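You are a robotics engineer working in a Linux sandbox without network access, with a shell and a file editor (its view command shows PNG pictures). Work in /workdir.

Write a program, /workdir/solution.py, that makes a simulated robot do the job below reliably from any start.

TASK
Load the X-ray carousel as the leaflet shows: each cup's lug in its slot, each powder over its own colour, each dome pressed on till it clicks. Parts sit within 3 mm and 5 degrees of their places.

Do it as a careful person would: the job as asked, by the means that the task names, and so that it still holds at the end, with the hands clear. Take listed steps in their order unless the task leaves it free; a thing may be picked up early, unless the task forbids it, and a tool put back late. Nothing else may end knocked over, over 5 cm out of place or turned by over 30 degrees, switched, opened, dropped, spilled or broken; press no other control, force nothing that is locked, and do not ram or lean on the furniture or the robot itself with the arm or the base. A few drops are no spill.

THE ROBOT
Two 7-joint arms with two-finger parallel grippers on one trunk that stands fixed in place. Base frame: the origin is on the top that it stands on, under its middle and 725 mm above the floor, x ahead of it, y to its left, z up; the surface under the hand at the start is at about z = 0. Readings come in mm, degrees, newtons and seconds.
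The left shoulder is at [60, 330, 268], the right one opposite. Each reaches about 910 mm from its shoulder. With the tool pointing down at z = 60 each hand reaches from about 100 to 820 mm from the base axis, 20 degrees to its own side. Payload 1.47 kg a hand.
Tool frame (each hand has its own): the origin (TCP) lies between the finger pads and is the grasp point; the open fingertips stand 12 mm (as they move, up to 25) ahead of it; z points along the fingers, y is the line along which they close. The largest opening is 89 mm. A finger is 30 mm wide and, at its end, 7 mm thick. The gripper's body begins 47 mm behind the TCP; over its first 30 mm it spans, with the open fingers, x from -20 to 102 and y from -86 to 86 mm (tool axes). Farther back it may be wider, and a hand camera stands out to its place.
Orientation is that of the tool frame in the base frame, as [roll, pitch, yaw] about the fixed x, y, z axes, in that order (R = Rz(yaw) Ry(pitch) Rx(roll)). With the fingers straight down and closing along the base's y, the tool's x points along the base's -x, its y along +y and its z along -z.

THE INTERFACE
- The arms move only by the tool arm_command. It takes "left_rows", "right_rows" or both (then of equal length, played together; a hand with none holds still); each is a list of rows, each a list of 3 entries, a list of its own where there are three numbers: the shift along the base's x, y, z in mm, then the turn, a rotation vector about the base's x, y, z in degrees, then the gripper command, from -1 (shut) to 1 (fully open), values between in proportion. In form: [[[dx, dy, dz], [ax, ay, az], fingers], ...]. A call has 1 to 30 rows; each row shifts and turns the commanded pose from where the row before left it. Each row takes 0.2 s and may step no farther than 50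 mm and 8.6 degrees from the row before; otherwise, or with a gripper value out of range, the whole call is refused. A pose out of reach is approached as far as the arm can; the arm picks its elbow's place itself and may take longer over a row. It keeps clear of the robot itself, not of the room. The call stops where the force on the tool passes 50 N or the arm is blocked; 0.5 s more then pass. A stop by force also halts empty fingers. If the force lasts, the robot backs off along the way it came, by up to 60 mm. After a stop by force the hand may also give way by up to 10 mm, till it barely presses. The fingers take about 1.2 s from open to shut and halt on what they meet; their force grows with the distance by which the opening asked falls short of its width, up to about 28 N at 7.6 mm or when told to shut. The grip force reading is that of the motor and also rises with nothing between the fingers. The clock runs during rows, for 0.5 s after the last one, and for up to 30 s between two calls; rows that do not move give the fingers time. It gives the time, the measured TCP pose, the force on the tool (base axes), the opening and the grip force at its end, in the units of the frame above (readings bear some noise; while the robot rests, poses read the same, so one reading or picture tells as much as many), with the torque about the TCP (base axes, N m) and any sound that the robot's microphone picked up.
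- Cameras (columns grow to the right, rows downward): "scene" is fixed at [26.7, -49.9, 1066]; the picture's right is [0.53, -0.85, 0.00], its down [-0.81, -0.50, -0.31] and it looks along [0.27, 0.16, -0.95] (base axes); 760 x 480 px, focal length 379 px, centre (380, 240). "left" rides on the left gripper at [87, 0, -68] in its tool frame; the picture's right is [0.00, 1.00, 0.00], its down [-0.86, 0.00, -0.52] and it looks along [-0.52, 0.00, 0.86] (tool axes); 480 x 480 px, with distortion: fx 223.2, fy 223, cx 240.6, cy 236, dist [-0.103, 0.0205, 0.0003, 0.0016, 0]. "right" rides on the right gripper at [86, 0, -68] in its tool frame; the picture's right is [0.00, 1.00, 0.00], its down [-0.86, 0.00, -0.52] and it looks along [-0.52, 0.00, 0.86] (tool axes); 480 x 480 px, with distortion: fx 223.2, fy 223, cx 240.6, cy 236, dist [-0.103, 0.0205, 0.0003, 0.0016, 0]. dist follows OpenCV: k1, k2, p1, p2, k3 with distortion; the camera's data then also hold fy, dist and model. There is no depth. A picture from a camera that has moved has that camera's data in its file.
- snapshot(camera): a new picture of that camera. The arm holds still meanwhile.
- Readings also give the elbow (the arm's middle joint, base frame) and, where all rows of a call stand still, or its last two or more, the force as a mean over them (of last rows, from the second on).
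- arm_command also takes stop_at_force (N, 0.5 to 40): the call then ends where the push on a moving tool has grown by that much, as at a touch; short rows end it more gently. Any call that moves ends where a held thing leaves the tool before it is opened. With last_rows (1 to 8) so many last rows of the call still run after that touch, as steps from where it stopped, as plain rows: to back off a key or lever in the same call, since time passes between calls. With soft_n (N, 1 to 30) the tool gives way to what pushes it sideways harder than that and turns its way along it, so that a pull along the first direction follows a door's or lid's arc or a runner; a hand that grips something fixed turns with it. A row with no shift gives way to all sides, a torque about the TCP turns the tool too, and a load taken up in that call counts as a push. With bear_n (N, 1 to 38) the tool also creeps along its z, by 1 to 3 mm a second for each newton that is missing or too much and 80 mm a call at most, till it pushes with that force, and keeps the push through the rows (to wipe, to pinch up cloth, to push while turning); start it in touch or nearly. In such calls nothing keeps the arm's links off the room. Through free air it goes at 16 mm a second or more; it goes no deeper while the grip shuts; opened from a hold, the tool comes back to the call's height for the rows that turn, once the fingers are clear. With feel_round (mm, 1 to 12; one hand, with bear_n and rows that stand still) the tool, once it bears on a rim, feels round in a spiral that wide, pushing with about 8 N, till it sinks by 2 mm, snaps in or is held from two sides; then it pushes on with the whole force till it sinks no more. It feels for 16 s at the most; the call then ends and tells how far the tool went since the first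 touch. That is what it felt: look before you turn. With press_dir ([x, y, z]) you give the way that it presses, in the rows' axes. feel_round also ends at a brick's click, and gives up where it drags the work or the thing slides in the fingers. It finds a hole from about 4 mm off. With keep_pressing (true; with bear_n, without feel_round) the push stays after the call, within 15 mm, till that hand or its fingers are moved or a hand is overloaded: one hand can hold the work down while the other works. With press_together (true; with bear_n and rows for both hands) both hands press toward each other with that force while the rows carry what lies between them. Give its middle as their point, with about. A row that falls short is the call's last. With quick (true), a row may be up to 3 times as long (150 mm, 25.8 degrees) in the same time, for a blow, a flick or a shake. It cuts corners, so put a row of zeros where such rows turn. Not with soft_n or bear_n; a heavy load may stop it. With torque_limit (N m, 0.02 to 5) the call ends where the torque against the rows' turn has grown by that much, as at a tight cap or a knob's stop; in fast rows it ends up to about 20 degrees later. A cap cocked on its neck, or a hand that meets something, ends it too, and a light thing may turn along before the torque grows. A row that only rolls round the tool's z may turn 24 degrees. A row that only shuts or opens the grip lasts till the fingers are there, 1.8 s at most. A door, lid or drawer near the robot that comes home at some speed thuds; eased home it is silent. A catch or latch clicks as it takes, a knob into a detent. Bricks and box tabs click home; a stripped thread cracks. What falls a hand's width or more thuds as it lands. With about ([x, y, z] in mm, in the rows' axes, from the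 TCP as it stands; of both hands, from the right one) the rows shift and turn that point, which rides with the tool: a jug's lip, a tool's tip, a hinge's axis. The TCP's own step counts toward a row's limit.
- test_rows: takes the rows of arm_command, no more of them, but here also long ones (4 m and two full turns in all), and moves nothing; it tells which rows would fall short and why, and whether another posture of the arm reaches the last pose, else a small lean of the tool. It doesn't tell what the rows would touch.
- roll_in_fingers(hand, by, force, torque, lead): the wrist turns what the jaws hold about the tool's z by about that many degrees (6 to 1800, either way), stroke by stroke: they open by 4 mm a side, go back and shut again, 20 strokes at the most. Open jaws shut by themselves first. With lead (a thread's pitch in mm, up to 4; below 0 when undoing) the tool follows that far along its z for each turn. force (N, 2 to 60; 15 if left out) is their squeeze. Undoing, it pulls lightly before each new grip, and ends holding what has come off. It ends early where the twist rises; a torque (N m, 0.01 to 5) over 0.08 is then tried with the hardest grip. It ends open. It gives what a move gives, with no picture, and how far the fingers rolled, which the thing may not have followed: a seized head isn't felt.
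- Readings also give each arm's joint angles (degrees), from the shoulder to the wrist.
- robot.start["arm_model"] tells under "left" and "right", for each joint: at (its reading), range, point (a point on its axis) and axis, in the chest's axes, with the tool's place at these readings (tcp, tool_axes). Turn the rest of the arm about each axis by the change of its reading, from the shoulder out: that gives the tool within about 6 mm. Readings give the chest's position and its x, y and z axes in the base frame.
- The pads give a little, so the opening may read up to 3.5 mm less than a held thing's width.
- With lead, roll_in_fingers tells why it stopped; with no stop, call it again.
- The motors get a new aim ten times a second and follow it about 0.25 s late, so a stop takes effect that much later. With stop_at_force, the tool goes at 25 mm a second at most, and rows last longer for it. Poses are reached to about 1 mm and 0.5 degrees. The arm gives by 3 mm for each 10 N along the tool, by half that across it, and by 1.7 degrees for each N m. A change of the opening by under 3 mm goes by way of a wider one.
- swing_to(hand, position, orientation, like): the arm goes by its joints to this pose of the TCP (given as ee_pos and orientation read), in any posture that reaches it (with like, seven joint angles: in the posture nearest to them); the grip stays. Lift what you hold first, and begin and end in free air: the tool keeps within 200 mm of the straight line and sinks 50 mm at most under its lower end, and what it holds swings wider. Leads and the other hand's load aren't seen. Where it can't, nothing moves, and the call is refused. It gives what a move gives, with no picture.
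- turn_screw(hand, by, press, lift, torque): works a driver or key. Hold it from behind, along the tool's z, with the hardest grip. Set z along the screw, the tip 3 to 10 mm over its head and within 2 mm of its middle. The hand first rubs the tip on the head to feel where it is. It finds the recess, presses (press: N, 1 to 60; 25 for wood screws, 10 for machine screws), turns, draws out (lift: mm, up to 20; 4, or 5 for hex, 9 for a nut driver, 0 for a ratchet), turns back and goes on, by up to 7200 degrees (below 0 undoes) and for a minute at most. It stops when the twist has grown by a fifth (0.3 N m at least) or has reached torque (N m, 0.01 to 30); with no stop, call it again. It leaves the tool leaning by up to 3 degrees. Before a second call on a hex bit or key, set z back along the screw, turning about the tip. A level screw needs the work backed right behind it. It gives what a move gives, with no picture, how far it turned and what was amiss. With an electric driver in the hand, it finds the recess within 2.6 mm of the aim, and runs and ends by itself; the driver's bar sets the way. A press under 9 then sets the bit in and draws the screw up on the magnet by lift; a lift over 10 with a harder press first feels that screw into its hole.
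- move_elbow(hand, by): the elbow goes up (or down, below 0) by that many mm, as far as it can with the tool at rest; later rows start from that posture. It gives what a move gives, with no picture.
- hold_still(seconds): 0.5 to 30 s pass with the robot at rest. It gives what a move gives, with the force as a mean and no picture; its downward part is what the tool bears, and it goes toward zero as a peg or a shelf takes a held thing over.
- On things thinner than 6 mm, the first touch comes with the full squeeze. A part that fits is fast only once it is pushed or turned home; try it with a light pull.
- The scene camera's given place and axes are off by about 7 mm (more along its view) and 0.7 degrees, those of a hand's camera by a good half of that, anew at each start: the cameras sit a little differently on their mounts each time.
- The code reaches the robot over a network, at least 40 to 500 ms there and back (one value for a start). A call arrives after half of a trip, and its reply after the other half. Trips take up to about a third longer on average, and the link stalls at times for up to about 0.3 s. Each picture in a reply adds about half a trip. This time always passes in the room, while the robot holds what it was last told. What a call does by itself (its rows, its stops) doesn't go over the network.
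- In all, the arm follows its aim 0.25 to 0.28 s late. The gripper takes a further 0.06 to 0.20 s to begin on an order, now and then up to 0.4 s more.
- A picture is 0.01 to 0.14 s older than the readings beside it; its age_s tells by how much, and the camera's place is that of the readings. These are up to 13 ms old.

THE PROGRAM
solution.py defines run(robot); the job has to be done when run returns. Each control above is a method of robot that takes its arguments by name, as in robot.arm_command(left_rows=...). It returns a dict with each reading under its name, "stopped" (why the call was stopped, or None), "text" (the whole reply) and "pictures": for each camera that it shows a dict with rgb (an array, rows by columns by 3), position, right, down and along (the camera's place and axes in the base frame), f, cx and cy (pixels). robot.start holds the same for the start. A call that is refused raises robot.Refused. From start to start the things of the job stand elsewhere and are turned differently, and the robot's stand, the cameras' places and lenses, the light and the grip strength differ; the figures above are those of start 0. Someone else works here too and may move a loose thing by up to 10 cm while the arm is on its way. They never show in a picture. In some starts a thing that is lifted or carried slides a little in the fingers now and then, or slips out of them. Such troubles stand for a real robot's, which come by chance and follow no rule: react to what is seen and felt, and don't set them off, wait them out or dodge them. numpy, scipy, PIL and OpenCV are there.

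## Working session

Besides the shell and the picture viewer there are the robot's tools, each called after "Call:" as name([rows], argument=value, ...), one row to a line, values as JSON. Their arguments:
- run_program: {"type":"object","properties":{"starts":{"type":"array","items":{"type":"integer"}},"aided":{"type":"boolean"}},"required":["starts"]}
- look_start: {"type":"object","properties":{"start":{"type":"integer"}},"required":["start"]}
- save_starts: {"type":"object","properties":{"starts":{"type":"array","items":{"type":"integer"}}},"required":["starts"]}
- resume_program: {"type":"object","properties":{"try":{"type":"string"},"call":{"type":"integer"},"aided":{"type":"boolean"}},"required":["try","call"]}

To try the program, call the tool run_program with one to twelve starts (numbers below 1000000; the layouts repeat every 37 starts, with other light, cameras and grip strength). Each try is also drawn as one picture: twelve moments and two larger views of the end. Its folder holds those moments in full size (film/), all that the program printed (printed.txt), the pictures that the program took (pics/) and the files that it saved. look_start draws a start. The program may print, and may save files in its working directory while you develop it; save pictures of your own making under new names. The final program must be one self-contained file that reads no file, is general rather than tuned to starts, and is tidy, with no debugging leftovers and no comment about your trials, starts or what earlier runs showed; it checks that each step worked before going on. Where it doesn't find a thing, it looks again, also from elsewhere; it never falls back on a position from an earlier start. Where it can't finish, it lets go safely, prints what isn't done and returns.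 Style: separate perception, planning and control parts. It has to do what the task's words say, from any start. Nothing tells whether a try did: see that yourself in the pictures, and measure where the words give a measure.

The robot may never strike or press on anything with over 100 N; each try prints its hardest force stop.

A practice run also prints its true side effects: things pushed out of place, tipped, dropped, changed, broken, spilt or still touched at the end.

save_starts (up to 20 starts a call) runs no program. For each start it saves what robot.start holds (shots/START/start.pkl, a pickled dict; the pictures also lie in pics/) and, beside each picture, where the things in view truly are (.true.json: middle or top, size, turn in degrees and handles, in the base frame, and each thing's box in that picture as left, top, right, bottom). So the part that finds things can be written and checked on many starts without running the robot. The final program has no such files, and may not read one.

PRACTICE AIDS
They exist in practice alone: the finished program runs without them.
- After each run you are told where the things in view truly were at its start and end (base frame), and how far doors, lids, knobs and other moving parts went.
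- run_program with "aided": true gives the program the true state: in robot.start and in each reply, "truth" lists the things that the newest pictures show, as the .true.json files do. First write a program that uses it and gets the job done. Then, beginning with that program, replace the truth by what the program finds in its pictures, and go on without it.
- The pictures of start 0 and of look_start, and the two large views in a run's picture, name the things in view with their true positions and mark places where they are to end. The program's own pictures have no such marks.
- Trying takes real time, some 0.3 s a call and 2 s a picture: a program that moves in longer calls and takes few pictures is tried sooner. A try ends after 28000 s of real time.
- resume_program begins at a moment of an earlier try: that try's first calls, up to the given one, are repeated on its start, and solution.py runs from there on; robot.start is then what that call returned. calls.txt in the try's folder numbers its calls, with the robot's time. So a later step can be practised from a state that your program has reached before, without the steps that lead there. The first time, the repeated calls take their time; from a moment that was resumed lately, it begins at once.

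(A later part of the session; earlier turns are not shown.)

```bash
cd /workdir; cat src/5_*.py src/6_*.py
```

```text
# ======================================================================================
# Planning
# ======================================================================================

HOVER = 80.0            # how far the hand stands back from a part to look at it
PATH_MARGIN = 8.0
MAX_SWIVEL = 155.0      # of the hand camera, from pointing away from the shoulder
MAX_LUG_ANGLE = 60.0    # between a held cup's lug and the hand camera, which has to see it
MAX_SEATING_LEAN = 24.0
RELAY_COST = 120.0      # of setting a part down on the way, in rows of travel


def tool_pose(position, yaw, lean=0.0):
    """The tool with its fingers down, its camera toward yaw, and its body leaning to the camera's side."""
    return upright(position, yaw) @ frame(turn=[180, 0, 0]) @ frame(turn=np.multiply.outer(lean, [0, -1, 0]))


def backed_off(tools, distance):
    return tools @ frame([0, 0, -distance])


def line(start, goal, step):
    """Tool poses, one a row and at most step apart, on the straight way to the goal."""
    count = int(max(length(origin(goal) - origin(start)) / step, length(turn_between(start, goal)) / 6)) + 1
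    return between(start, goal, np.linspace(0, 1, count + 1)[1:])


def to_polar(hand, tools):
    """Tool poses as radius, azimuth and height about the shoulder, the camera's swivel, and the lean."""
    offset = origin(tools) - SHOULDER[hand]
    azimuth = heading(offset)
    return np.stack([length(offset[..., :2]), azimuth, origin(tools)[..., 2],
                     wrap(heading(tools[..., :3, 1]) + 90 - azimuth),
                     -np.degrees(np.arcsin(tools[..., 2, 0]))], -1)


def from_polar(hand, polar):
    radius, azimuth, z, swivel, lean = np.moveaxis(polar, -1, 0)
    position = SHOULDER[hand] * [1, 1, 0] + radius[..., None] * direction(azimuth) + z[..., None] * UP
    return tool_pose(position, azimuth + swivel, lean)


def row_count(start, end):
    """How many rows it takes at an easy pace from one polar pose to another."""
    radius, azimuth, z, swivel, lean = np.moveaxis(end - start, -1, 0)
    arc = np.maximum(start[..., 0], end[..., 0]) * np.radians(azimuth)
    return np.hypot(np.sqrt(radius ** 2 + arc ** 2 + z ** 2) / 36, np.hypot(azimuth + swivel, lean) / 8)


def opening_for(shape):
    return 2 * shape.radius + 14


def carry_height(shape):
    """The least height of a carried part's foot that clears the carousel as it is then loaded."""
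    return max(shape.seat + shape.height, KNOB_TOP) + 10


def hand_spheres(gap, shape=None, grip=None):
    """The gripper, and the part that it holds, as rows of centre and radius in the tool's frame."""
    tip, half = fingertip(gap), gap / 2
    finger = np.array([[x, half + 3.5, tip - 3.5, 3.5] for x in (-11.5, -4, 4, 11.5)]
                      + [[x, half + 5, tip - 19, 7] for x in (-8, 8)]
                      + [[0, half + 10, tip - 42, 15], [0, half + 22, tip - 65, 17],
                         [0, half + 28, tip - 85, 17], [0, 28, -90, 42]])
    body = [[0, 0, -130, 52], [0, 0, -190, 52], [0, 0, -255, 55],
            [92, 0, -78, 22], [62, 0, -105, 14], [-60, 0, -115, 16]]
    load = np.c_[apply(grip, circle(shape.radius - 4, 7, 45.0)), np.full(8, 7)] if shape else np.empty((0, 4))
    return np.vstack([finger, finger * [1, -1, 1, 1], body, load])


def rod_distance(points, start, end):
    along = np.clip((points - start) @ (end - start) / length(end - start) ** 2, 0, 1)
    return length(points - start - along[..., None] * (end - start))


def solid_distance(excess):
    """Distance to a box or post from how far a point lies beyond its faces; below zero inside."""
    return length(np.maximum(excess, 0)) + np.minimum(excess.max(-1), 0)


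class Space:
    """The room that one hand has to move in."""

    def __init__(self, world, arms, hand, spheres, without=None):
        self.hand, self.spheres = hand, spheres
        self.mishaps = [tool for side, tool in world.mishaps if side == hand]
        self.leaflet, self.leaflet_error = world.leaflet, world.leaflet_error
        self.posts = np.array([[*place[:2], radius, top] for place, radius, top in standing_things(world, without)])
        self.fences = room_fences(world)
        other = arms[OTHER[hand]]
        wrist, palm, camera = apply(other.tool, np.array([[0, 0, -WRIST_BACK], [0, 0, -40], [92, 0, -78]]))
        self.rods = [(*MAST, 25), (SHOULDER[OTHER[hand]], other.elbow, 95), (other.elbow, wrist, 90),
                     (wrist, palm, 85), (palm, camera, 35)]

    def slack(self, tools, floor=0.0):
        """For each tool pose, the distance to each obstacle and to each limit of the arm."""
        centres = apply(tools, self.spheres[:, :3])
        z = centres[..., 2:]
        beside = length(centres[..., None, :2] - self.posts[:, :2]) - self.posts[:, 2]
        across, back, _ = np.moveaxis((centres - origin(self.leaflet)) @ self.leaflet[:3, :3], -1, 0)
        _, depth, height = leaflet_point(0, LEAFLET_LENGTH)
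        sheet = np.stack([np.abs(across) - LEAFLET_HALF_WIDTH, np.maximum(
            z[..., 0] - height, (z[..., 0] * depth - back * height) / LEAFLET_LENGTH)], -1)
        plate = np.maximum(MAST_PLATE[0] - centres, centres - MAST_PLATE[1])
        walls = [np.maximum((limits - centres @ normals.T).min(-1), z[..., 0] - top)
                 for normals, limits, top in self.fences]
        distances = np.concatenate([
            z - floor, solid_distance(np.stack([beside, z - self.posts[:, 3]], -1)),
            np.stack([solid_distance(sheet) - self.leaflet_error, solid_distance(plate) - 4, *walls,
                      *(rod_distance(centres, start, end) - radius for start, end, radius in self.rods)], -1)], -1)
        normals, limits, _ = self.fences[0]
        elbow = (limits - elbow_place(self.hand, tools) @ normals.T).min(-1, keepdims=True) - ELBOW_RADIUS
        return np.concatenate([(distances - self.spheres[:, 3:]).min(-2), elbow, reach_slack(self.hand, tools)], -1)

    def clearance(self, tools, floor=0.0):
        return self.slack(tools, floor).min(-1)

    def over_things(self, polar):
        """Whether a part carried at these polar poses hangs over something."""
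        places = SHOULDER[self.hand] + polar[..., :1] * direction(polar[..., 1])
        return np.any([np.hypot(places[..., 0] - x, places[..., 1] - y) < radius + CUP.radius + 8
                       for x, y, radius, _ in self.posts], 0)


def standing_things(world, without):
    """Place, radius and height of all round things, but for one part or station."""
    yield MAST[0], MAST_FOOT_RADIUS + 3, MAST_FOOT_TOP
    for shoulder in SHOULDER.values():
        yield shoulder, FLANGE_RADIUS + 3, FLANGE_TOP + 3
        yield shoulder, 58, 340
    for part in world.parts:
        if part is not without and part.error < 10 and part.score > 0.35:
            yield origin(part.pose), part.shape.radius, origin(part.pose)[2] + part.shape.height
            if part.lug_seen:
                yield apply(part.pose, np.array([[LUG_END - 4, 0, 0]]))[0], 5, origin(part.pose)[2] + LUG_TOP
    if world.carousel is not None:
        yield origin(world.carousel), PLATE_RADIUS, PLATE_TOP
        yield origin(world.carousel), KNOB_RADIUS, KNOB_TOP
        for colour in STATIONS:
            if colour != without:
                centre = origin(world.seat(colour, CUP))
                yield centre, RING_OUTER, RING_TOP
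                yield centre, CUP.radius, world.stack_top(colour)


def room_fences(world):
    """Normals, limits and heights of fences inside which no wall or furnishing can be.

    The bench runs about along the leaflet. Walls can only lie beyond the leaflet, the robot and the
    parts; low things such as boxes may stand nearer, along the back.
    """
    def fence(angles, supports, top):
        normals = direction(yaw_of(world.leaflet) + np.array(angles, float))
        return normals, np.max([point @ normals.T + room for points, room in supports for point in points], 0), top

    def corners(half_width, back):
        return apply(world.leaflet, lattice([-half_width, half_width], [back], [0]))

    walls = [(corners(LEAFLET_HALF_WIDTH, 190), 10), (corners(680, -200), 0),
             (SHOULDER.values(), 220), (world.places, 160)]
    boxes = [(corners(LEAFLET_HALF_WIDTH, 50), 0), (corners(680, -200), 0), (world.places, 60)]
    return [fence([-20, 0, 20, 70, 80, 90, 100, 110, 160, 180, 200], walls, 2000),
            fence([70, 80, 90, 100, 110], boxes, 68)]


def arm_span(hand, tools):
    """The level way that the arm points at these tool poses, and the span from its shoulder to its forearm's end."""
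    axis = tools[..., :3, 2]
    wrist = origin(tools) - WRIST_BACK * axis - SHOULDER[hand]
    outward = unit(wrist * [1, 1, 0])
    return outward, wrist - WRIST_OFFSET * unit(outward - axis * (outward * axis).sum(-1, keepdims=True))


def elbow_place(hand, tools):
    """Where, in plan, the raised elbow is at these tool poses."""
    outward, span = arm_span(hand, tools)
    bend = (UPPER_ARM ** 2 + length(span) ** 2 - FOREARM ** 2) / (2 * UPPER_ARM * length(span))
    rise = np.arctan2(span[..., 2], (span * outward).sum(-1)) + np.arccos(bend.clip(-1, 1))
    return SHOULDER[hand] + UPPER_ARM * np.cos(rise)[..., None] * outward


def reach_slack(hand, tools):
    """How far the arm is from being too stretched, too folded, too near a column or too twisted at these poses."""
    def spacing(points, side):
        return length((points - SHOULDER[side])[..., :2])

    knuckles, wrist = apply(tools, lattice([0], [-40, 40], [-60])), origin(backed_off(tools, WRIST_BACK))
    outward, span = arm_span(hand, tools)
    swivels = wrap(heading(tools[..., :3, 1]) + 90 - heading(outward)), to_polar(hand, tools)[..., 3]
    return np.stack([UPPER_ARM + FOREARM - 14 - length(span),
                     spacing(wrist, hand) - 207, spacing(wrist, OTHER[hand]) - 195,
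                     *(spacing(knuckles, side).min(-1) - 132 for side in HANDS),
                     np.maximum(MAX_SWIVEL - np.abs(swivels).max(0), -1)], -1)


def plan_path(space, posture, goal, rng, laden=False):
    """Tool poses, one a row, on a free way to the goal; None where none is found.

    The way is sought over random poses in between, and its legs are checked only when they are wanted.
    A laden hand goes round other things, rather than over them, where the way is not much longer.
    """
    def leg(first, second, density=1.0):
        count = int(density * costs[first, second]) + 1
        return from_polar(space.hand, np.linspace(nodes[first], nodes[second], count + 1)[1:])

    ends = to_polar(space.hand, np.array([posture.tool, goal]))
    if abs(ends[0, 3]) > MAX_SWIVEL:
        twist = posture.joints[6] * np.sign(SHOULDER[space.hand][1])
        ends[0, 3] = twist + wrap(ends[0, 3] - twist)
    needed = np.minimum(space.slack(from_polar(space.hand, ends), CLUTTER_TOP).min(0) - 1, PATH_MARGIN)
    vias = ends[0] + (ends[1] - ends[0]) * (rng.uniform(-0.2, 1.2, (500, 1)) + rng.normal(0, 0.25, (500, 5))).clip(0, 1)
    scatter = rng.normal(0, [130, 20, 110, 30, 4], (500, 5)) * rng.uniform(0, 1, (500, 1))
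    vias += np.where([0, 0, 1, 0, 0], np.abs(scatter) * rng.integers(0, 2, (500, 1)), scatter)
    around = np.vstack([to_polar(space.hand, frame(circle(80, 0, 30.0)) @ end) for end in (posture.tool, goal)])
    around[:, 3] = np.repeat(ends[:, 3], 12) + wrap(around[:, 3] - np.repeat(ends[:, 3], 12))
    vias = np.vstack([around, vias])
    nodes = np.vstack([ends, vias[space.clearance(from_polar(space.hand, vias), CLUTTER_TOP) > PATH_MARGIN][:150]])
    costs = row_count(nodes[:, None], nodes[None]) + 0.01
    graph, checked = costs + 1 + 0.05 * np.maximum(nodes[:, 2] - ends[:, 2].max(), 0), set()
    if laden:
        graph += 3 * costs * space.over_things(np.linspace(nodes[:, None], nodes[None], 25)[1::2]).mean(0)
    for _ in range(900):
        _, previous = dijkstra(graph, indices=0, return_predecessors=True)
        if previous[1] < 0:
            break
        route = [1]
        while route[0] != 0:
            route.insert(0, previous[route[0]])
        legs = list(zip(route, route[1:]))
        for pair in set(legs) - checked:
            checked.add(pair)
            if (space.slack(leg(*pair, density=2.5), CLUTTER_TOP) < needed).any():
                graph[pair] = 0
        if all(graph[pair] for pair in legs):
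            return np.concatenate([leg(*pair) for pair in legs])
    return None


# ---- Choosing grasps, places and viewpoints -----------------------------------------------

class Grasp(NamedTuple):
    """A way to pick up a part and seat it. Without a station, the part has to be set down somewhere handier."""
    cost: float
    hand: str
    part: Part
    tool: np.ndarray
    station: str = ""
    seating: np.ndarray = None
    footing: np.ndarray = None      # for a tipped part: the bench, in the tool's frame, as it is set down


def likeness(tools, other):
    """How much (up to 1) these tool poses are like another, by the place of a mark on the wrist's side."""
    mark = frame([30, 0, -WRIST_BACK])
    return np.exp(-(length(origin(tools @ mark) - origin(other @ mark)) / 30) ** 2)


def pose_cost(space, tools):
    """What speaks against working at these poses, counted in rows of travel; infinite if they are blocked."""
    room = reach_slack(space.hand, tools).min(-1)
    reached = room > 1
    room[reached] = np.min([space.clearance(backed_off(tools[reached], share * HOVER), floor=-99)
                            for share in (0, 0.3, 0.6, 1)], 0)
    radius, _, _, swivel, lean = to_polar(space.hand, tools).T
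    apart = length((origin(backed_off(tools, WRIST_BACK)) - SHOULDER[OTHER[space.hand]])[:, :2])
    mishaps = sum(likeness(tools, other) for other in space.mishaps)
    cost = 2 * np.maximum(10 - room, 0) + np.maximum(radius - 520, 0) / 12 + np.maximum(300 - apart, 0) / 2 \
        + (swivel / 70) ** 2 + 1.5 * np.abs(lean) + 60 * np.maximum(mishaps - 1, 0)
    return np.where(room > 1, cost, np.inf)


def grip_poses(shape, yaws, leans):
    """Tool poses, in a part's frame, that take it by its wall. A leaning tool grips near its tips' low corner."""
    off_centre = np.clip(leans / 2, -7, 7)
    lowest = np.where((np.abs(leans) <= MAX_SEATING_LEAN) | (shape is CUP), shape.free, DOME.free)
    height = lowest + (FINGER_HALF_WIDTH - np.abs(off_centre)) * np.abs(np.sin(np.radians(leans)))
    to_tcp = np.stack(np.broadcast_arrays(-off_centre, 0, -fingertip(2 * shape.radius)), -1)
    return tool_pose(np.multiply.outer(height, UP), yaws, leans) @ frame(to_tcp)


def righting_holds(part):
    """Tool poses that take a tipped powder across its width, and the footing that goes with each.

    The tool sets the powder down at another lean, so that it comes from its head to its edge, or from that to its foot.
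    """
    if tilt_of(part.pose) > 135:
        ways, off_centre, depth = lattice(np.arange(0, 360, 10), [-48], [36]), 7.8, -0.7
    else:
        ways, off_centre, depth = [[0, 0, -48], [0, 12, -36], [0, 24, -24], [180, -12, 36], [180, -24, 24]], 0, 3
    yaws, first_leans, last_leans = np.transpose(ways)
    middle = origin(part.pose @ frame(POWDER.height / 2 * UP))
    to_tcp = frame([off_centre, 0, depth - fingertip(2 * POWDER.radius)])
    return (tool_pose(middle, heading(part.pose[:3, 2]) + yaws, first_leans) @ to_tcp,
            np.linalg.inv(tool_pose(POWDER.radius * UP, 0, last_leans) @ to_tcp))


def hand_grasps(world, arms, hand, shape, parts):
    """The grasps by which one hand can lift these parts, each with every station that it can then serve."""
    yaws, leans = lattice(np.arange(-180, 180, 10), np.arange(-36, 37, 6)).T
    holds, spheres = grip_poses(shape, yaws, leans), hand_spheres(opening_for(shape))
    lug_angles = np.abs(yaws) * (shape is CUP)
    seatable = (np.abs(leans) <= MAX_SEATING_LEAN) & (lug_angles <= MAX_LUG_ANGLE)
    same_grip = np.eye(seatable.sum()) if shape is CUP else leans[seatable, None] == leans[seatable]
    seatings = {}
    for station in world.stations_for(shape):
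        seats = world.seat(station, shape) @ holds[seatable]
        cost = pose_cost(Space(world, arms, hand, spheres, station), seats) + (lug_angles[seatable] / 18) ** 2
        seatings[station] = seats, np.where(same_grip, cost, np.inf)
    for part in parts:
        tools, footings = righting_holds(part) if part.tipped else (part.pose @ holds, [None] * len(holds))
        polar = to_polar(hand, tools)
        picking = pose_cost(Space(world, arms, hand, spheres, part), tools) \
            + row_count(to_polar(hand, arms[hand].tool), polar)
        relaying = picking + RELAY_COST * (1 + part.relays * part.standing)
        yield from (Grasp(cost, hand, part, tool, footing=footing)
                    for cost, tool, footing in zip(relaying, tools, footings))
        for station in world.stations_for(shape, part.colour) if part.standing else ():
            seats, seating = seatings[station]
            costs = picking[seatable, None] + row_count(polar[seatable, None], to_polar(hand, seats)) + seating
            yield from (Grasp(row.min(), hand, part, tool, station, seats[row.argmin()])
                        for row, tool in zip(costs, tools[seatable]))


def plan_grasps(world, arms, hands, shape, parts):
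    """The possible grasps of these parts, the best first.

    A part that lies on something goes before all others. Doubtful parts, and any hand but the first, cost extra.
    """
    def rank(grasp):
        return grasp.cost + 30 * (grasp.hand != hands[0]) + 150 * max(0.45 - grasp.part.score, 0) \
            + 70 * grasp.part.failures[grasp.hand] + 2 * RELAY_COST * grasp.part.standing

    grasps = [grasp for hand in hands
              for grasp in hand_grasps(world, left_alone(world, arms, hand), hand, shape, parts)]
    return sorted((grasp for grasp in grasps if np.isfinite(grasp.cost)), key=rank)


def left_alone(world, arms, hand):
    """Both arms' postures as they will be when the other one is parked."""
    other = OTHER[hand]
    tool = next(iter(plan_parking(world, arms, other)), arms[other].tool)
    return {hand: arms[hand], other: arms[other]._replace(tool=tool, elbow=SHOULDER[other] + 290 * UP)}


def cheapest_first(poses, costs):
    return [poses[index] for index in np.argsort(costs) if np.isfinite(costs[index])]


def plan_seating(world, arms, hand, station, shape, grip):
    """Tool poses that put the held part in its place, the best first."""
    turns = upright(yaw=np.zeros(1) if shape is CUP else np.arange(0, 360, 10.0))
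    seats = world.seat(station, shape) @ turns @ np.linalg.inv(grip)
    space = Space(world, arms, hand, hand_spheres(opening_for(shape)), station)
    return cheapest_first(seats, pose_cost(space, seats)
                          + row_count(to_polar(hand, arms[hand].tool), to_polar(hand, seats)))


def plan_feeling(goal, attempt):
    """Tool poses at which to try a part on its seat: the goal, then to each side, wider with each attempt."""
    sides = direction(yaw_of(goal) + 45 * attempt + np.array([20, 200, 110, 290]))
    return [goal, *frame((0.8 + 0.35 * attempt) * sides) @ goal]


def plan_resting(world, arms, hand, shape, grip):
    """Tool poses that stand the held part on open bench, handy for an arm that reaches the carousel."""
    def distance(point):
        return length((BENCH_CELLS - point)[:, :2])

    bench = cv2.convexHull(np.float32([*world.places, *SHOULDER.values(), origin(world.carousel)])[:, :2].copy())
    on_bench = np.array([cv2.pointPolygonTest(bench, cell[:2], False) >= 0 for cell in BENCH_CELLS])
    room = np.min([distance(origin(world.carousel)) - PLATE_RADIUS, distance(MAST[0]) - 130,
                   (origin(world.leaflet) - BENCH_CELLS) @ world.leaflet[:3, 1] - 50,
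                   *(distance(origin(part.pose)) - part.shape.radius - part.error for part in world.parts)], 0)
    loader = min(HANDS, key=lambda name: length(origin(world.carousel) - SHOULDER[name]))
    costs = distance(origin(arms[hand].tool)) / 36 + distance(origin(world.carousel)) / 72 \
        + np.maximum(np.abs(distance(SHOULDER[loader]) - 430) - 170, 0) + np.maximum(75 - room, 0)
    spots = cheapest_first(BENCH_CELLS, np.where(on_bench & (room > 45), costs, np.inf))[:25]
    tools = (upright(np.reshape(spots, (-1, 1, 3)), np.arange(0, 360, 15.0)) @ np.linalg.inv(grip)).reshape(-1, 4, 4)
    space = Space(world, arms, hand, hand_spheres(opening_for(shape)))
    return cheapest_first(tools, pose_cost(space, tools) + np.arange(len(tools)) / 60
                          + row_count(to_polar(hand, arms[hand].tool), to_polar(hand, tools)))


def free_poses(world, arms, hand, polar):
    """Those of these polar poses that are well clear of everything, and the rows to each."""
    tools = from_polar(hand, polar)
    free = Space(world, arms, hand, hand_spheres(arms[hand].gap)).clearance(tools, CLUTTER_TOP) > 2 * PATH_MARGIN
    return tools[free], row_count(to_polar(hand, arms[hand].tool), polar[free])


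def plan_parking(world, arms, hand):
    """Poses in which an idle arm is out of the other's way, the best first."""
    outward = np.sign(SHOULDER[hand][1])
    tools, rows = free_poses(world, arms, hand, lattice(
        [260, 320], outward * np.arange(-60, 61, 10), [300, 360], np.arange(-120, 121, 30), [0]))
    busiest = (SHOULDER[OTHER[hand]] + origin(world.leaflet)) / 2
    return cheapest_first(tools, rows - length((origin(tools) - busiest)[:, :2]) / 8)


def foresee(world, view, tool, tools):
    """The views that a hand camera, now at tool, would have from other tool poses."""
    for pose in tools @ np.linalg.inv(tool) @ view.pose:
        moved = copy(view)
        moved.pose = pose
        hide_stand(moved)
        hide_leaflet(moved, world.leaflet)
        yield moved


def plan_search(world, arms, views, busy_hand, rng):
    """Hands and poses from which most of the doubtful bench shows, the best first."""
    weights = world.doubt * bench_prior(world, BENCH_CELLS)
    options = []
    for hand, view in views.items():
        grid = lattice([260, 400, 540], np.arange(-100, 101, 25), [170, 320], [-110, 0, 110], [0])
        tools, rows = free_poses(world, arms, hand, grid + rng.uniform(-1, 1, grid.shape) * [30, 12, 20, 25, 0])
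        gains = np.array([weights @ cell_quality(without_carousel(seen, world))
                          for seen in foresee(world, view, arms[hand].tool, tools)])
        worth = gains / (rows + (60 if hand == busy_hand else 100))
        options += [(value, hand, tool) for value, tool in zip(worth, tools)]
    return [option[1:] for option in sorted(options, key=lambda option: -option[0])]


def plan_overview(world, arms, hand, mount):
    """Poses that bring the hand's camera over the carousel without turning the tool, the best first."""
    tool = arms[hand].tool
    shift = (origin(world.carousel) - origin(tool @ mount)) * [1, 1, 0]
    tools = frame(lattice([1, 0.7, 0.4, 0], [30, 80, 130]) @ [shift, UP]) @ tool
    return free_poses(world, arms, hand, to_polar(hand, tools))[0]


def plan_inspection(world, arms, hand, view, centre, side, height):
    """Poses from which the hand camera, swivelled to one side or none, sees all round a point; the best first."""
    swivel = 115 * side
    outward = direction(heading(centre - SHOULDER[hand]) + swivel)
    wished = to_polar(hand, tool_pose(centre + 30 * outward + height * UP, 0))
    wished[3] = swivel
    polar = wished + lattice([-160, -120, -80, -40, 0, 40, 80], [-8, 0, 8], [0, 40], np.arange(-60, 61, 20), [0])
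    tools, _ = free_poses(world, arms, hand, polar)
    around = centre + circle(RING_CIRCLE + 15, RING_TOP)
    shown = np.array([seen.shows(around).mean() for seen in foresee(world, view, arms[hand].tool, tools)])
    return cheapest_first(tools, row_count(wished, to_polar(hand, tools)) + 40 * np.maximum(0.8 - shown, 0))
```

```bash
cd /workdir; cat src/7_*.py; cat dev/hooks.py dev/tip.py
```

```text
# ======================================================================================
# Control
# ======================================================================================

PRESS_FORCES = (8, 16, 26, 34)


class Arms:
    """The arms' last readings, and the moves that they make."""

    def __init__(self, robot):
        self.robot, self.reading = robot, robot.start
        self.aims = {hand: self[hand].tool for hand in HANDS}       # the poses from which rows count
        self.openings = dict.fromkeys(HANDS, FULL_GAP)
        self.clicked = False

    def __getitem__(self, hand):
        position, angles, elbow, joints, gap = (np.array(self.reading[f"{hand}_{name}"], float) for name in (
            "ee_pos", "orientation", "elbow", "joint angles", "finger_gap"))
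        turn = Rotation.from_euler("xyz", angles, degrees=True).as_rotvec(degrees=True)
        return Posture(frame(position, turn), elbow, joints, float(gap))

    def take_reading(self, hand, reading, aim=None):
        """Keep a reply. The joints have some play, so an aim that was about reached is trusted over it."""
        self.reading = reading
        self.clicked |= any(sound in str(reading.get("heard")) for sound in ("snap", "click"))
        tool = self[hand].tool
        reached = aim is not None and not reading["stopped"] and length(origin(tool) - origin(aim)) < 4
        self.aims[hand] = between(aim, tool, 0.25) if reached else tool

    def rows(self, hand, poses):
        fingers = 2 * self.openings[hand] / FULL_GAP - 1
        return [[(origin(end) - origin(start)).tolist(), turn_between(start, end).tolist(), fingers]
                for start, end in zip([self.aims[hand], *poses], poses)]

    def can_follow(self, hand, poses):
        some = poses[::-(len(poses) // 30 + 1)][::-1]
        try:
            return "fall short" not in self.robot.test_rows(**{f"{hand}_rows": self.rows(hand, some)})["text"]
        except self.robot.Refused:
            return False

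    def play(self, hand, poses, **manner):
        """Go through the poses; gives the reason if the arm stops short, else None."""
        for first in range(0, len(poses), 30):
            some = poses[first:first + 30]
            reply = self.robot.arm_command(**{f"{hand}_rows": self.rows(hand, some)}, **manner)
            self.take_reading(hand, reply, None if "bear_n" in manner else some[-1])
            if reply["stopped"]:
                return reply["stopped"].split(";")[0]
        return None

    def follow(self, hand, poses, **manner):
        """Go through the poses, and make sure of having arrived."""
        def miss():
            return length(origin(self[hand].tool) - origin(goal))

        goal = poses[-1]
        stopped = self.play(hand, [*line(self.aims[hand], poses[0], 40), *poses[1:], goal, goal], **manner)
        if not stopped and 4 < miss() < 15:
            stopped = self.play(hand, [*line(self.aims[hand], goal, 5), goal], **manner)
        if stopped or miss() > 4:
            raise Setback(stopped or f"the {hand} hand fell short")

    def go_straight(self, hand, goal, step, **manner):
        self.follow(hand, line(self.aims[hand], goal, step), **manner)

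    def set_opening(self, hand, opening):
        if opening != self.openings[hand]:
            self.openings[hand] = opening
            self.play(hand, [self.aims[hand]] * 2)

    def holds_something(self, hand):
        return self.openings[hand] == 0 and self[hand].gap > 3

    def holds(self, hand, shape):
        return self.openings[hand] == 0 and abs(self[hand].gap - 2 * shape.radius) < 3

    def height_over(self, hand, goal):
        return (origin(self[hand].tool) - origin(goal))[2]

    def touch_down(self, hand, goal, slow):
        """Lower the held part until it bears, slowly from this far over the goal on."""
        entry = raised(goal, slow)
        self.play(hand, [*line(self.aims[hand], entry, 5), *line(entry, raised(goal, -3), 1.3)], stop_at_force=3)

    def bear_down(self, hand, force, rows, **manner):
        self.play(hand, [self.aims[hand]] * rows, bear_n=force, press_dir=[0, 0, -1], **manner)

    def wiggle(self, hand, pivot):
        """Turn the held part to and fro while bearing lightly on it, so that it finds its way in."""
        angles = np.r_[3.5 * np.sin(np.linspace(0, 2 * np.pi, 21)), np.zeros(5)]
        self.play(hand, upright(pivot, angles) @ frame(-pivot) @ self.aims[hand], bear_n=2, press_dir=[0, 0, -1])

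    def press_home(self, hand):
        """Press ever harder on the held part until it has clicked; tells whether it has."""
        for force in PRESS_FORCES:
            if not self.clicked and self.holds_something(hand):
                self.bear_down(hand, force, 5)
        return self.clicked

    def raise_elbow(self, hand):
        """Bring back an elbow that has strayed to the side; the tool stays where it is."""
        posture = self[hand]
        wrist = origin(backed_off(posture.tool, WRIST_BACK)) - SHOULDER[hand]
        if abs(direction(heading(wrist) + 90) @ (posture.elbow - SHOULDER[hand])) > 50:
            with suppress(self.robot.Refused):
                self.take_reading(hand, self.robot.move_elbow(hand=hand, by=300), self.aims[hand])

    def twisted(self, hand):
        return abs(self[hand].joints[2]) > 95

    def untwist(self, hand):
        """Bring the arm back to its plain posture, if it can get there. The tool has to be in open air."""
        side = np.sign(SHOULDER[hand][1])
        _, azimuth, _, swivel, _ = to_polar(hand, self[hand].tool)
        plain = [float(angle) for angle in (-side * azimuth, -15, 0, 130, 0, 60, side * swivel)]
        with suppress(self.robot.Refused):
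            self.take_reading(hand, self.robot.swing_to(hand=hand, position=self.reading[f"{hand}_ee_pos"],
                                                        orientation=self.reading[f"{hand}_orientation"], like=plain))




# ---------------- development hooks (not part of the final program) ----------------
import pickle as _pk, time as _tm, traceback as _tb
np.set_printoptions(suppress=True, precision=1, linewidth=220)
_LOG = open('log.txt', 'w'); _REC = []
def _log(*a): print(*a, file=_LOG, flush=True)
class _Spy:
    def __init__(s, r): s.r = r; s.start = r.start; s.Refused = r.Refused; s.n = 0; s.last = r.start; s.truth = None
    def __getattr__(s, name):
        f = getattr(s.r, name)
        def g(**k):
            s.n += 1; r = f(**k)
            if name == 'snapshot':
                s.truth = r.get('truth'); j = s.job
                _REC.append(dict(n=s.n, cam=k['camera'], pic=r['pictures'][k['camera']], read={'truth': s.truth}, last={a: b for a, b in s.last.items() if a not in ('pictures', 'arm_model')},
                    tag=[f.name for f in _tb.extract_stack() if f.name in vars(Job)], mount=j.cameras.mounts.get(k['camera']), cal=k['camera'] in j.cameras.calibrated, grip=j.grip, held=j.held and (j.held.shape.name, j.held.colour),
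                    loaded=dict(j.world.loaded), carousel=j.world.carousel, leaflet=j.world.leaflet))
                _log(f'   #{s.n} snap {len(_REC)-1} {k["camera"]}')
            elif name == 'test_rows':
                if 'every row' not in r['text']: _log(f'   #{s.n} TEST', r['text'][:330].replace('\n', ' '))
            else:
                h = k.get('hand') or ('left' if 'left_rows' in k else 'right'); s.last = r
                _log(f'   #{s.n} t{r["t"]} {name[:5]} {h[0]} n{len(k.get(h+"_rows", []))}', {a: b for a, b in k.items() if a in ('stop_at_force', 'bear_n', 'feel_round', 'soft_n')} or '', np.array(r[h+'_ee_pos']), np.array(r[h+'_orientation']), 'F', np.array(r[h+'_force']), 'gap', r[h+'_finger_gap'],
                     'J', np.round(r[h+'_joint angles']).astype(int), ('STOP ' + r['stopped'][:90]) if r['stopped'] else '', ('HEARD ' + str(r['heard'])) if r.get('heard') else '', _held(s.job, r, h))
            return r
        return g
def _p(T): return f'{origin(T)} yaw {yaw_of(T):.1f} tilt {min(tilt_of(T),180-tilt_of(T)):.1f}'
def _g(T): return f'{np.round(origin(T),2).tolist()} pitch {np.degrees(np.arcsin(T[0,2])):.1f} spin {yaw_of(T):.1f}'
def _true(spy, T):
    if not spy.truth: return ''
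    t = min([t for t in spy.truth if 'sample' in t['name'] and 'carou' not in t['name']] or spy.truth, key=lambda t: length(np.array(t['centre']) - origin(T) - [0, 0, 10]))
    c = np.array([*t['centre'][:2], t['foot_top_z'][0]]) - (4 * direction(t['yaw']) if 'cup' in t['name'] else 0)
    return f"| TRUE {t['name']} err {origin(T)-c} yaw {t['yaw']} tilt {t['tilt']}"
def _held(j, r, h):
    if not (j.held and r.get('truth')): return ''
    T = frame(r[h+'_ee_pos']); T[:3,:3] = Rotation.from_euler('xyz', r[h+'_orientation'], degrees=True).as_matrix(); P = T @ j.grip
    mid = apply(P, np.array([[4 * (j.held.shape is CUP), 0, j.held.shape.height / 2]]))[0]
    t = min(r['truth'], key=lambda t: length(np.array(t['centre']) - mid))
    return f"HELD d{(np.array(t['centre']) - mid) @ T[:3,:3]} yaw {wrap(t['yaw'] - yaw_of(P)):.0f} tilt {t['tilt']}"
def _wrap(cls, name, pre=None, post=None):
    f = getattr(cls, name)
    def g(self, *a, **k):
        if pre: _log(name, pre(self, *a, **k))
        try: r = f(self, *a, **k)
        except Setback as e:
            if not hasattr(e, 'seen'): _log('SETBACK in', name, e); e.seen = 1
            raise
        if post: _log(' ', name, '->', post(self, r, *a, **k))
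        return r
    setattr(cls, name, g)
def _parts(w): return ' '.join(f"{str(p)[0]}{p.shape.name[0] if p.colour else ''}{origin(p.pose)[:2 if p.pose[2,3]<1 else 3].round().astype(int).tolist()}e{p.error:.0f}s{p.score*10:.0f}{'L'*int(p.lug_seen)}".replace(' ', '') for p in w.parts)
_wrap(Job, 'survey', None, lambda j, r: _p(j.world.leaflet) + _parts(j.world))
_wrap(Job, 'search', lambda j: '', lambda j, r: _parts(j.world))
_wrap(Job, 'calibrate', lambda j: j.hand, lambda j, r: f'{origin(j.cameras.mounts[j.hand])} {_p(j.world.carousel)}')
_wrap(Job, 'reach_for', lambda j, h, p: f'=========== {h} {p} {_p(p.pose)} real {_tm.time()-_T0:.0f} | {_parts(j.world)}', lambda j, g, h, p: f'{g.station or "RELAY"} cost {g.cost:.0f} {_p(p.pose)} tool {to_polar(h, g.tool)} {_true(j.robot, p.pose)}')
_wrap(Job, 'pick', None, lambda j, r, g: _g(j.grip))
_wrap(Job, 'check_grip', None, lambda j, r, v: f'{r} ' + _g(j.grip) + _true(j.robot, j.arms[j.hand].tool @ j.grip))
_wrap(Job, 'insert', lambda j, s, *a, **k: f'{s} {a} carousel {_p(j.world.carousel)}', lambda j, r, *a, **k: r)
_wrap(Arms, 'touch_down', None, lambda a, r, h, g, **k: f'off {origin(a[h].tool)-origin(g)}')
for _n in ('recover', 'rest', 'seek_lost', 'leave', 'examine'): _wrap(Job, _n, lambda j, *a, **k: j.hand)
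for _n in ('seat', 'travel', 'choose', 'load'): _wrap(Job, _n)
_fl = find_lying
def find_lying(views, world, part, centre, reach):
    P, sc = _fl(views, world, part, centre, reach)
    _REC[-1]['lying'] = (part.shape.name, part.colour, centre, reach, [(p.shape.name, p.pose, p.colour) for p in world.parts], world.carousel)
    if P is not None: _log('LYING', len(views), part, _p(P), f'score {sc:.2f}', _true(_SPY, P))
    return P, sc
_run = run
def run(robot):
    global _T0, _SPY
    _T0 = _tm.time(); _SPY = spy = _Spy(robot); init = Job.__init__
    def hook(self, r): init(self, r); spy.job = self
    Job.__init__ = hook
    try: _run(spy)
    except Exception: _log(_tb.format_exc()); print('CRASH', _tb.format_exc()[-300:])
    finally: _pk.dump(_REC, open('shots.pkl', 'wb')); _log('END real', _tm.time() - _T0)
_ff = find_fallen
def find_fallen(views, colour, centre):
    P, sc = _ff(views, colour, centre)
    if len(views) > 1 or tilt_of(P) > 60: _log('FALLEN', len(views), colour, _p(P @ frame([0, 0, 7])), f'{tilt_of(P):.0f} score {sc:.2f}', [(t['centre'], t['tilt']) for t in _SPY.truth or [] if colour in t['name']])
    return P, sc
_load0 = Job.load; _TP = {}
def _tload(self, hand, part):
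    if part.shape is POWDER and part.colour not in _TP and part.standing:
        _TP[part.colour] = 1
        self.reach_for(hand, part); true = part.pose
        flip = frame([0, 0, 14], [180, 0, 0]); part.pose = part.pose @ flip
        try: g = self.hover(part, False)
        except Setback:
            part.pose = true; _log('INJECT none'); return _load0(self, hand, part)
        _log('INJECT edge'); self.pick(g); self.rest()
        if len(_TP) % 2 == 0:
            self.world.traces[part.colour] = origin(part.pose)
            if self.follow_trace(part) and part.tipped:
                _log('INJECT head'); part.pose = part.pose @ flip; self.arms.openings[hand] = opening_for(POWDER)
                with suppress(Setback): self.pick(self.hover(part, False)); self.rest()
        if part in self.world.parts: self.world.parts.remove(part)
        if len(_TP) != 3: self.lost = part
        raise Setback('injected tip')
    return _load0(self, hand, part)
Job.load = _tload
```

```bash
cd /workdir; cat src/8_*.py
```

```text
# ======================================================================================
# The job
# ======================================================================================

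MAX_ROUNDS = 30         # of picking up, for each kind of part
MAX_SEARCHES = 20       # looks in a row that bring no part to light
SEATED = 1.5            # a part that stops within this height of its seat is home


class Job:
    """Loads the carousel part by part, checking each step and taking stock after a setback."""

    def __init__(self, robot):
        self.robot, self.world, self.arms = robot, World(), Arms(robot)
        self.cameras = Cameras(robot, self.arms, self.world)
        self.rng = np.random.default_rng(0)
        self.hand = None                    # the hand at work; the other is parked
        self.parked = set()
        self.held, self.grip = None, None   # the part in that hand, and its pose in the tool's frame
        self.lost = None                    # a part that has to be looked for where it last was

    # ---- Getting about ----

    def travel(self, goals, then=lambda goal: goal):
        """Take the hand to the first goal that has a free way and from which the arm can go on to then(goal)."""
        hand, arms = self.hand, self.arms
        load = (self.held.shape, self.grip) if self.held else ()
        space = Space(self.world, arms, hand, hand_spheres(arms[hand].gap, *load))
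        for index in spread_out(len(goals), self.rng):
            path = plan_path(space, arms[hand], goals[index], self.rng, laden=bool(load))
            if path is not None and arms.can_follow(hand, [*path, then(goals[index])]):
                self.parked.discard(hand)
                arms.follow(hand, path)
                arms.raise_elbow(hand)
                return index
        raise Setback(f"the {hand} hand has no free way")

    def lift(self):
        """Draw the hand back along its axis until it, and what it holds, is over all that stands around."""
        hand, tool = self.hand, self.arms.aims[self.hand]
        wanted = carry_height(self.held.shape) - origin(tool @ self.grip)[2] if self.held else 105 - origin(tool)[2]
        if wanted > 2:
            self.arms.go_straight(hand, from_polar(hand, to_polar(hand, backed_off(tool, wanted / -tool[2, 2]))), 20)

    def park(self):
        if self.hand not in self.parked:
            self.travel(plan_parking(self.world, self.arms, self.hand))
            if self.arms.twisted(self.hand) and not self.held:
                self.arms.untwist(self.hand)
            self.parked.add(self.hand)

    def take_turn(self, hand):
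        """Give the bench to this hand."""
        self.hand = OTHER[hand]
        self.park()
        self.hand = hand
        if self.arms.twisted(hand):
            self.park()

    # ---- Looking ----

    def look(self, camera=None):
        self.cameras.note(self.cameras.view(camera or self.hand))

    def survey(self):
        """Find the leaflet, which tells how the bench lies, and then all that shows from the start."""
        pictures = self.robot.start["pictures"]
        for _ in range(3):
            views = [self.cameras.view(camera, pictures.get(camera)) for camera in (*HANDS, "scene")]
            self.world.leaflet, pictures = find_leaflet(views), {}
            if self.world.leaflet is not None:
                for view in views:
                    hide_leaflet(view, self.world.leaflet)
                    self.cameras.note(view)
                return
        raise Setback("the leaflet is not to be seen")

    def search(self):
        """Look once more, from where most of the doubtful bench shows."""
        views = {hand: self.cameras.blank_view(hand) for hand in HANDS}
        options = plan_search(self.world, self.arms, views, self.hand, self.rng)
        if options:
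            self.take_turn(options[0][0])
            self.travel([tool for hand, tool in options if hand == self.hand])
            self.look()
        self.look("scene")

    def inspect(self, place):
        """Three views from different sides of the point that place() gives."""
        hand, arms = self.hand, self.arms
        arms.set_opening(hand, FULL_GAP)
        first_side = np.copysign(1, to_polar(hand, arms[hand].tool)[3])
        views = []
        for side, height in zip(first_side * np.array([1, 0, -1]), (130, 90, 110)):
            self.travel(plan_inspection(self.world, arms, hand, self.cameras.blank_view(hand), place(), side, height))
            views.append(self.cameras.view(hand))
            self.cameras.note(views[-1])
        return views

    def calibrate(self):
        """Find how the hand's camera sits, from three views of the carousel."""
        if self.hand not in self.cameras.calibrated:
            if not self.cameras.calibrate(self.hand, self.inspect(lambda: origin(self.world.carousel))):
                self.look("scene")
                raise Setback("the views of the carousel do not agree")

    def examine(self, part):
        """Look closely at a part that seems out of reach, and at the leaflet, which may be what is in the way."""
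        part.examined = True
        self.take_turn(min(HANDS, key=lambda hand: abs(length(origin(part.pose) - SHOULDER[hand]) - 480)))
        self.calibrate()
        self.cameras.note_leaflet(self.inspect(lambda: origin(part.pose)))

    def follow_trace(self, part):
        """See how a fallen powder stands where its colour last showed on the bench; tells whether it is there."""
        world = self.world
        views = [without_carousel(view, world) for view in self.inspect(lambda: world.traces[part.colour])]
        pose, score = find_fallen(views, part.colour, world.traces.pop(part.colour))
        if score > 0.6:
            world.parts = [other for other in world.parts if length(origin(other.pose) - origin(pose)) > 30]
            world.regain(part, pose)
        return score > 0.6

    def seek_lost(self, needed=0.4):
        """Look closely for a lost part that may have tipped over, or lie on the carousel or on another part."""
        part, world = self.lost, self.world
        self.calibrate()
        if not (part.colour in world.traces and self.follow_trace(part)):
            centre = origin(world.carousel)
            if length((origin(part.pose) - centre)[:2]) > 220:
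                centre = origin(part.pose) * [1, 1, 0]
            pose, score = find_lying(self.inspect(lambda: centre), world, part, centre, 115)
            if score > needed:
                world.regain(part, pose)
        self.lost = None

    # ---- Picking up ----

    def wanted(self, shape):
        return [part for part in self.world.parts
                if part.shape is shape and self.world.stations_for(shape, part.colour)]

    def hover(self, part, anew):
        """Go to stand over the part, ready for the best grasp that the hand can reach; gives that grasp.

        Anew, grasps come first that show the part from another side.
        """
        grasps = plan_grasps(self.world, self.arms, [self.hand], part.shape, [part])
        yaw = yaw_of(self.arms[self.hand].tool)
        grasps.sort(key=lambda grasp: anew and abs(wrap(yaw_of(grasp.tool) - yaw)) < 50)
        return grasps[self.travel([backed_off(grasp.tool, HOVER) for grasp in grasps],
                                  lambda goal: backed_off(goal, -HOVER))]

    def reach_for(self, hand, part):
        """Bring the hand over the part and look closely; gives the grasp to take."""
        self.take_turn(hand)
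        self.calibrate()
        self.arms.openings[hand] = opening_for(part.shape)
        measured, misses = not part.standing, 0
        for count in range(6):
            if part not in self.world.parts:
                raise Setback(f"a {part} is not where it was seen")
            grasp = self.hover(part, anew=count > 0 and not measured)
            if measured:
                return grasp
            before = part.pose
            self.look()
            lug_wanted = part.shape is CUP and grasp.station and not part.lug_seen and count < 3
            measured = part.pose is not before and part.error < 2 and not lug_wanted
            misses += part.pose is before
            if misses == 3 and part in self.world.parts:
                self.world.parts.remove(part)
        raise Setback(f"a {part} cannot be measured")

    def pick(self, grasp):
        """Grip the part, and measure how it sits in the fingers."""
        hand, part, arms = self.hand, grasp.part, self.arms
        arms.go_straight(hand, backed_off(grasp.tool, 30), 25)
        arms.go_straight(hand, grasp.tool, 5, stop_at_force=6)
        arms.set_opening(hand, 0)
        if not (arms.holds(hand, part.shape) if part.standing else 10 < arms[hand].gap < 2 * part.shape.radius + 4):
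            raise Setback(f"the {hand} hand did not get hold of the {part}")
        tool = arms[hand].tool
        grip = grasp.footing if part.tipped else np.linalg.inv(tool) @ part.pose
        grip[1, 3] = 0
        if part.standing:
            arms.clicked = False
            view = self.cameras.view(hand)
            pose = measure_held(view, part, tool @ grip, unit(tool[:3, 0] * [1, 1, 0]), (-12, 12))
            if pose is None:
                raise Setback(f"what the {hand} hand holds does not look like a {part}")
            grip = np.linalg.inv(tool) @ pose
            part.lug_seen = part.shape is CUP and lug_score(view, pose) > LUG_SCORE
        self.world.parts.remove(part)
        self.world.traces.pop(part.colour, None)
        self.held, self.grip = part, grip

    # ---- Carrying and setting down ----

    def carry(self, plan):
        """Carry the part over the best of the planned places; gives that one."""
        self.lift()
        tools = plan()
        if not tools:
            raise Setback(f"there is no room to put the {self.held} down")
        height = carry_height(self.held.shape) - origin(tools[0] @ self.grip)[2]
        return tools[self.travel([raised(tool, height) for tool in tools], lambda goal: raised(goal, -height))]

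    def check_grip(self, view):
        """Take note if the held part has slid, and mask it in the view; tells whether it still sits well."""
        tool, part = self.arms[self.hand].tool, self.held
        pose = measure_held(view, part, tool @ self.grip, UP, (-9, 9))
        if pose is None:
            hide_part(view, part.shape, tool @ self.grip, 8)
            return False
        rise = (origin(pose) - origin(tool @ self.grip))[2]
        self.grip = np.linalg.inv(tool) @ (pose if abs(rise) > SEATED else raised(pose, -rise))
        hide_part(view, part.shape, tool @ self.grip, 2)
        return rise < SEATED and self.arms.holds(self.hand, part.shape)

    def let_go(self):
        self.arms.set_opening(self.hand, opening_for(self.held.shape) - 4)
        self.held = None
        self.lift()

    def rest(self):
        """Stand the held part on open bench."""
        def plan():
            return plan_resting(self.world, self.arms, self.hand, part.shape, self.grip)

        part = self.held
        self.carry(plan)
        view = self.cameras.view(self.hand)
        self.check_grip(view)
        self.cameras.note(view)
        self.arms.touch_down(self.hand, raised(self.carry(plan), -2), slow=12)
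        pose = self.arms[self.hand].tool @ self.grip
        part.pose, part.error = upright(origin(pose) * [1, 1, 0], yaw_of(pose)), 5.0
        part.relays += 1
        self.world.parts.append(part)
        self.let_go()

    def sight_carousel(self):
        """Measure the held part and the carousel in one picture; tells whether enough of the carousel shows."""
        view = self.cameras.view(self.hand)
        if not self.check_grip(view):
            raise Setback(f"the {self.held} no longer sits well in the fingers")
        return self.cameras.note_carousel(view)

    def seat(self, station):
        """Put the held part in its place at a station, and press it on if it is a dome."""
        def plan():
            return plan_seating(world, self.arms, self.hand, station, part.shape, self.grip)

        part, world = self.held, self.world
        for attempt in range(3):
            self.carry(plan)
            expected = world.seat(station, part.shape)
            if not self.sight_carousel():
                self.cameras.note_carousel(self.cameras.view("scene"))
                self.travel(plan_overview(world, self.arms, self.hand, self.cameras.mounts[self.hand]))
                if not self.sight_carousel():
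                    raise Setback("the carousel is not where it was")
                self.carry(plan)
            elif length(origin(world.seat(station, part.shape)) - origin(expected)) > 8:
                continue
            if self.insert(station, attempt):
                self.leave(station)
                return
        self.cameras.calibrated.discard(self.hand)
        self.lost = Part(part.shape, world.seat(station, part.shape), part.colour)
        raise Setback(f"the {part} does not go into its place")

    def insert(self, station, attempt):
        """Lower the part into its place, a little to one side or the other if it meets the rim."""
        def on_rim():
            return SEATED <= arms.height_over(hand, goal) <= entry and arms.holds(hand, shape) and not arms.clicked

        hand, shape, arms = self.hand, self.held.shape, self.arms
        seat = self.world.seat(station, shape)
        if shape is not CUP:
            seat = upright(origin(seat), yaw_of(arms[hand].tool @ self.grip))
        goal, entry = seat @ np.linalg.inv(self.grip), shape.depth + 3
        for count, aim in enumerate(plan_feeling(goal, attempt)):
            if count:
                arms.go_straight(hand, raised(aim, entry), 10)
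            arms.touch_down(hand, aim, slow=entry)
            if shape is CUP and on_rim():
                arms.wiggle(hand, origin(seat))
            if not on_rim():
                break
        else:
            if attempt == 2:
                arms.bear_down(hand, 8, 3, feel_round=3)
        if not arms.holds(hand, shape):
            raise Setback(f"the {self.held} slipped")
        height = arms.height_over(hand, goal)
        if shape is DOME:
            return arms.clicked or (height < 3.6 and arms.press_home(hand))
        return abs(height) < SEATED

    def leave(self, station):
        """Let go of a part that is home, and see that it stays so."""
        part, world = self.held, self.world
        self.let_go()
        view = self.cameras.view(self.hand)
        world.loaded[station] += 1
        self.cameras.note(view)
        part.pose = world.seat(station, part.shape)
        if not (self.arms.clicked or shows_part(view, part)):
            world.loaded[station] -= 1
            self.lost = part
            raise Setback(f"the {part} did not stay in its place")

    # ---- The whole ----

    def recover(self):
        """After a setback: set down what is held, or look for it if it fell, and get the hand clear."""
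        hand, arms, world = self.hand, self.arms, self.world
        if self.held and arms.holds_something(hand) and not arms.clicked:
            self.rest()
        elif self.held:
            self.held.pose = arms[hand].tool @ self.grip
            self.held, self.lost = None, self.held
            world.suspect(origin(self.lost.pose))
        for part in [part for part in world.parts if not part.standing]:
            world.parts.remove(part)
            self.lost = part
        if arms.openings[hand] == 0:
            arms.set_opening(hand, max(arms[hand].gap + 10, opening_for(POWDER)))
        self.lift()
        arms.set_opening(hand, FULL_GAP)
        known = list(world.parts)
        self.look()
        if any(part not in known and str(part) == str(self.lost) and part.score > 0.6 and not part.colour
               for part in world.parts):
            self.lost = None
        if self.lost:
            self.seek_lost()

    def choose(self, shape):
        """The best grasp of a part of this kind, after as many looks as it takes; None if there is none.

        A part that has often failed to be picked up is only taken when another look has shown nothing better.
        """
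        world = self.world
        for count in range(MAX_SEARCHES):
            hands = sorted(HANDS, key=lambda hand: hand != self.hand)
            wanted = self.wanted(shape) if world.carousel is not None else []
            grasps = wanted and plan_grasps(world, self.arms, hands, shape, wanted)
            if grasps and (count or grasps[0].part.failures.total() < 2):
                return grasps[0]
            unexamined = [part for part in wanted if not part.examined]
            colours = sorted(world.stations_for(shape), key=world.traces.__contains__) if shape is POWDER else [""]
            if count % 2 and unexamined:
                self.examine(max(unexamined, key=lambda part: part.score))
            elif count % 6 in ((0, 2, 4) if colours[-1] in world.traces else (4,)) and world.carousel is not None:
                self.lost = Part(shape, world.carousel, colours[-1])
                self.seek_lost(needed=0.3)
            else:
                self.search()
        return None

    @contextmanager
    def working_at(self, tool):
        """Remember a pose at which a step fails, so that it is done another way if that happens again."""
        try:
            yield
        except Setback:
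            self.world.mishaps.append((self.hand, tool))
            raise

    def load(self, hand, part):
        """Take a part to its place, or nearer to it."""
        part.failures[hand] += 1
        grasp = self.reach_for(hand, part)
        with self.working_at(grasp.tool):
            self.pick(grasp)
        part.failures.clear()
        if station := self.world.station_capped_by(part):
            self.arms.press_home(self.hand)
            self.leave(station)
        elif grasp.station and (part.lug_seen or part.shape is not CUP):
            with self.working_at(grasp.seating):
                self.seat(grasp.station)
        else:
            self.rest()
            if grasp.footing is not None:
                self.world.traces[part.colour] = origin(part.pose)
                self.follow_trace(part)

    def load_all(self, shape):
        troubled = False
        for _ in range(MAX_ROUNDS):
            try:
                if troubled:
                    self.recover()
                    troubled = False
                grasp = self.world.stations_for(shape) and self.choose(shape)
                if not grasp:
                    return
                self.load(grasp.hand, grasp.part)
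            except (Setback, self.robot.Refused) as setback:
                print(f"Setback: {setback}.")
                troubled = True

    def stand_down(self):
        """Set down what is still held, right where it is if need be, and get the hand clear."""
        if self.held and self.arms.holds_something(self.hand):
            with suppress(Setback, self.robot.Refused):
                self.rest()
        with suppress(Setback, self.robot.Refused):
            if self.held:
                tool = self.arms.aims[self.hand]
                self.arms.touch_down(self.hand, raised(tool, -origin(tool @ self.grip)[2]), slow=12)
                self.let_go()
            if self.hand:
                self.park()


def spread_out(count, rng):
    """Some of the indices below count: the first ones, and then ever fewer, by chance."""
    return np.flatnonzero(rng.random(count) * np.arange(1, count + 1) < 4)[:18]


def run(robot):
    job = Job(robot)
    try:
        job.survey()
        for shape in STACK:
            job.load_all(shape)
            if job.world.stations_for(shape):
                raise Setback(f"not every {shape.name} could be put in its place")
    except Setback as setback:
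        print(f"Stopping: {setback}.")
    finally:
        job.stand_down()
    undone = [f"the {shape.name} at {station}"
              for station, count in job.world.loaded.items() for shape in STACK[count:]]
    print(f"Not done: {', '.join(undone)}." if undone else "The carousel is loaded.")
```

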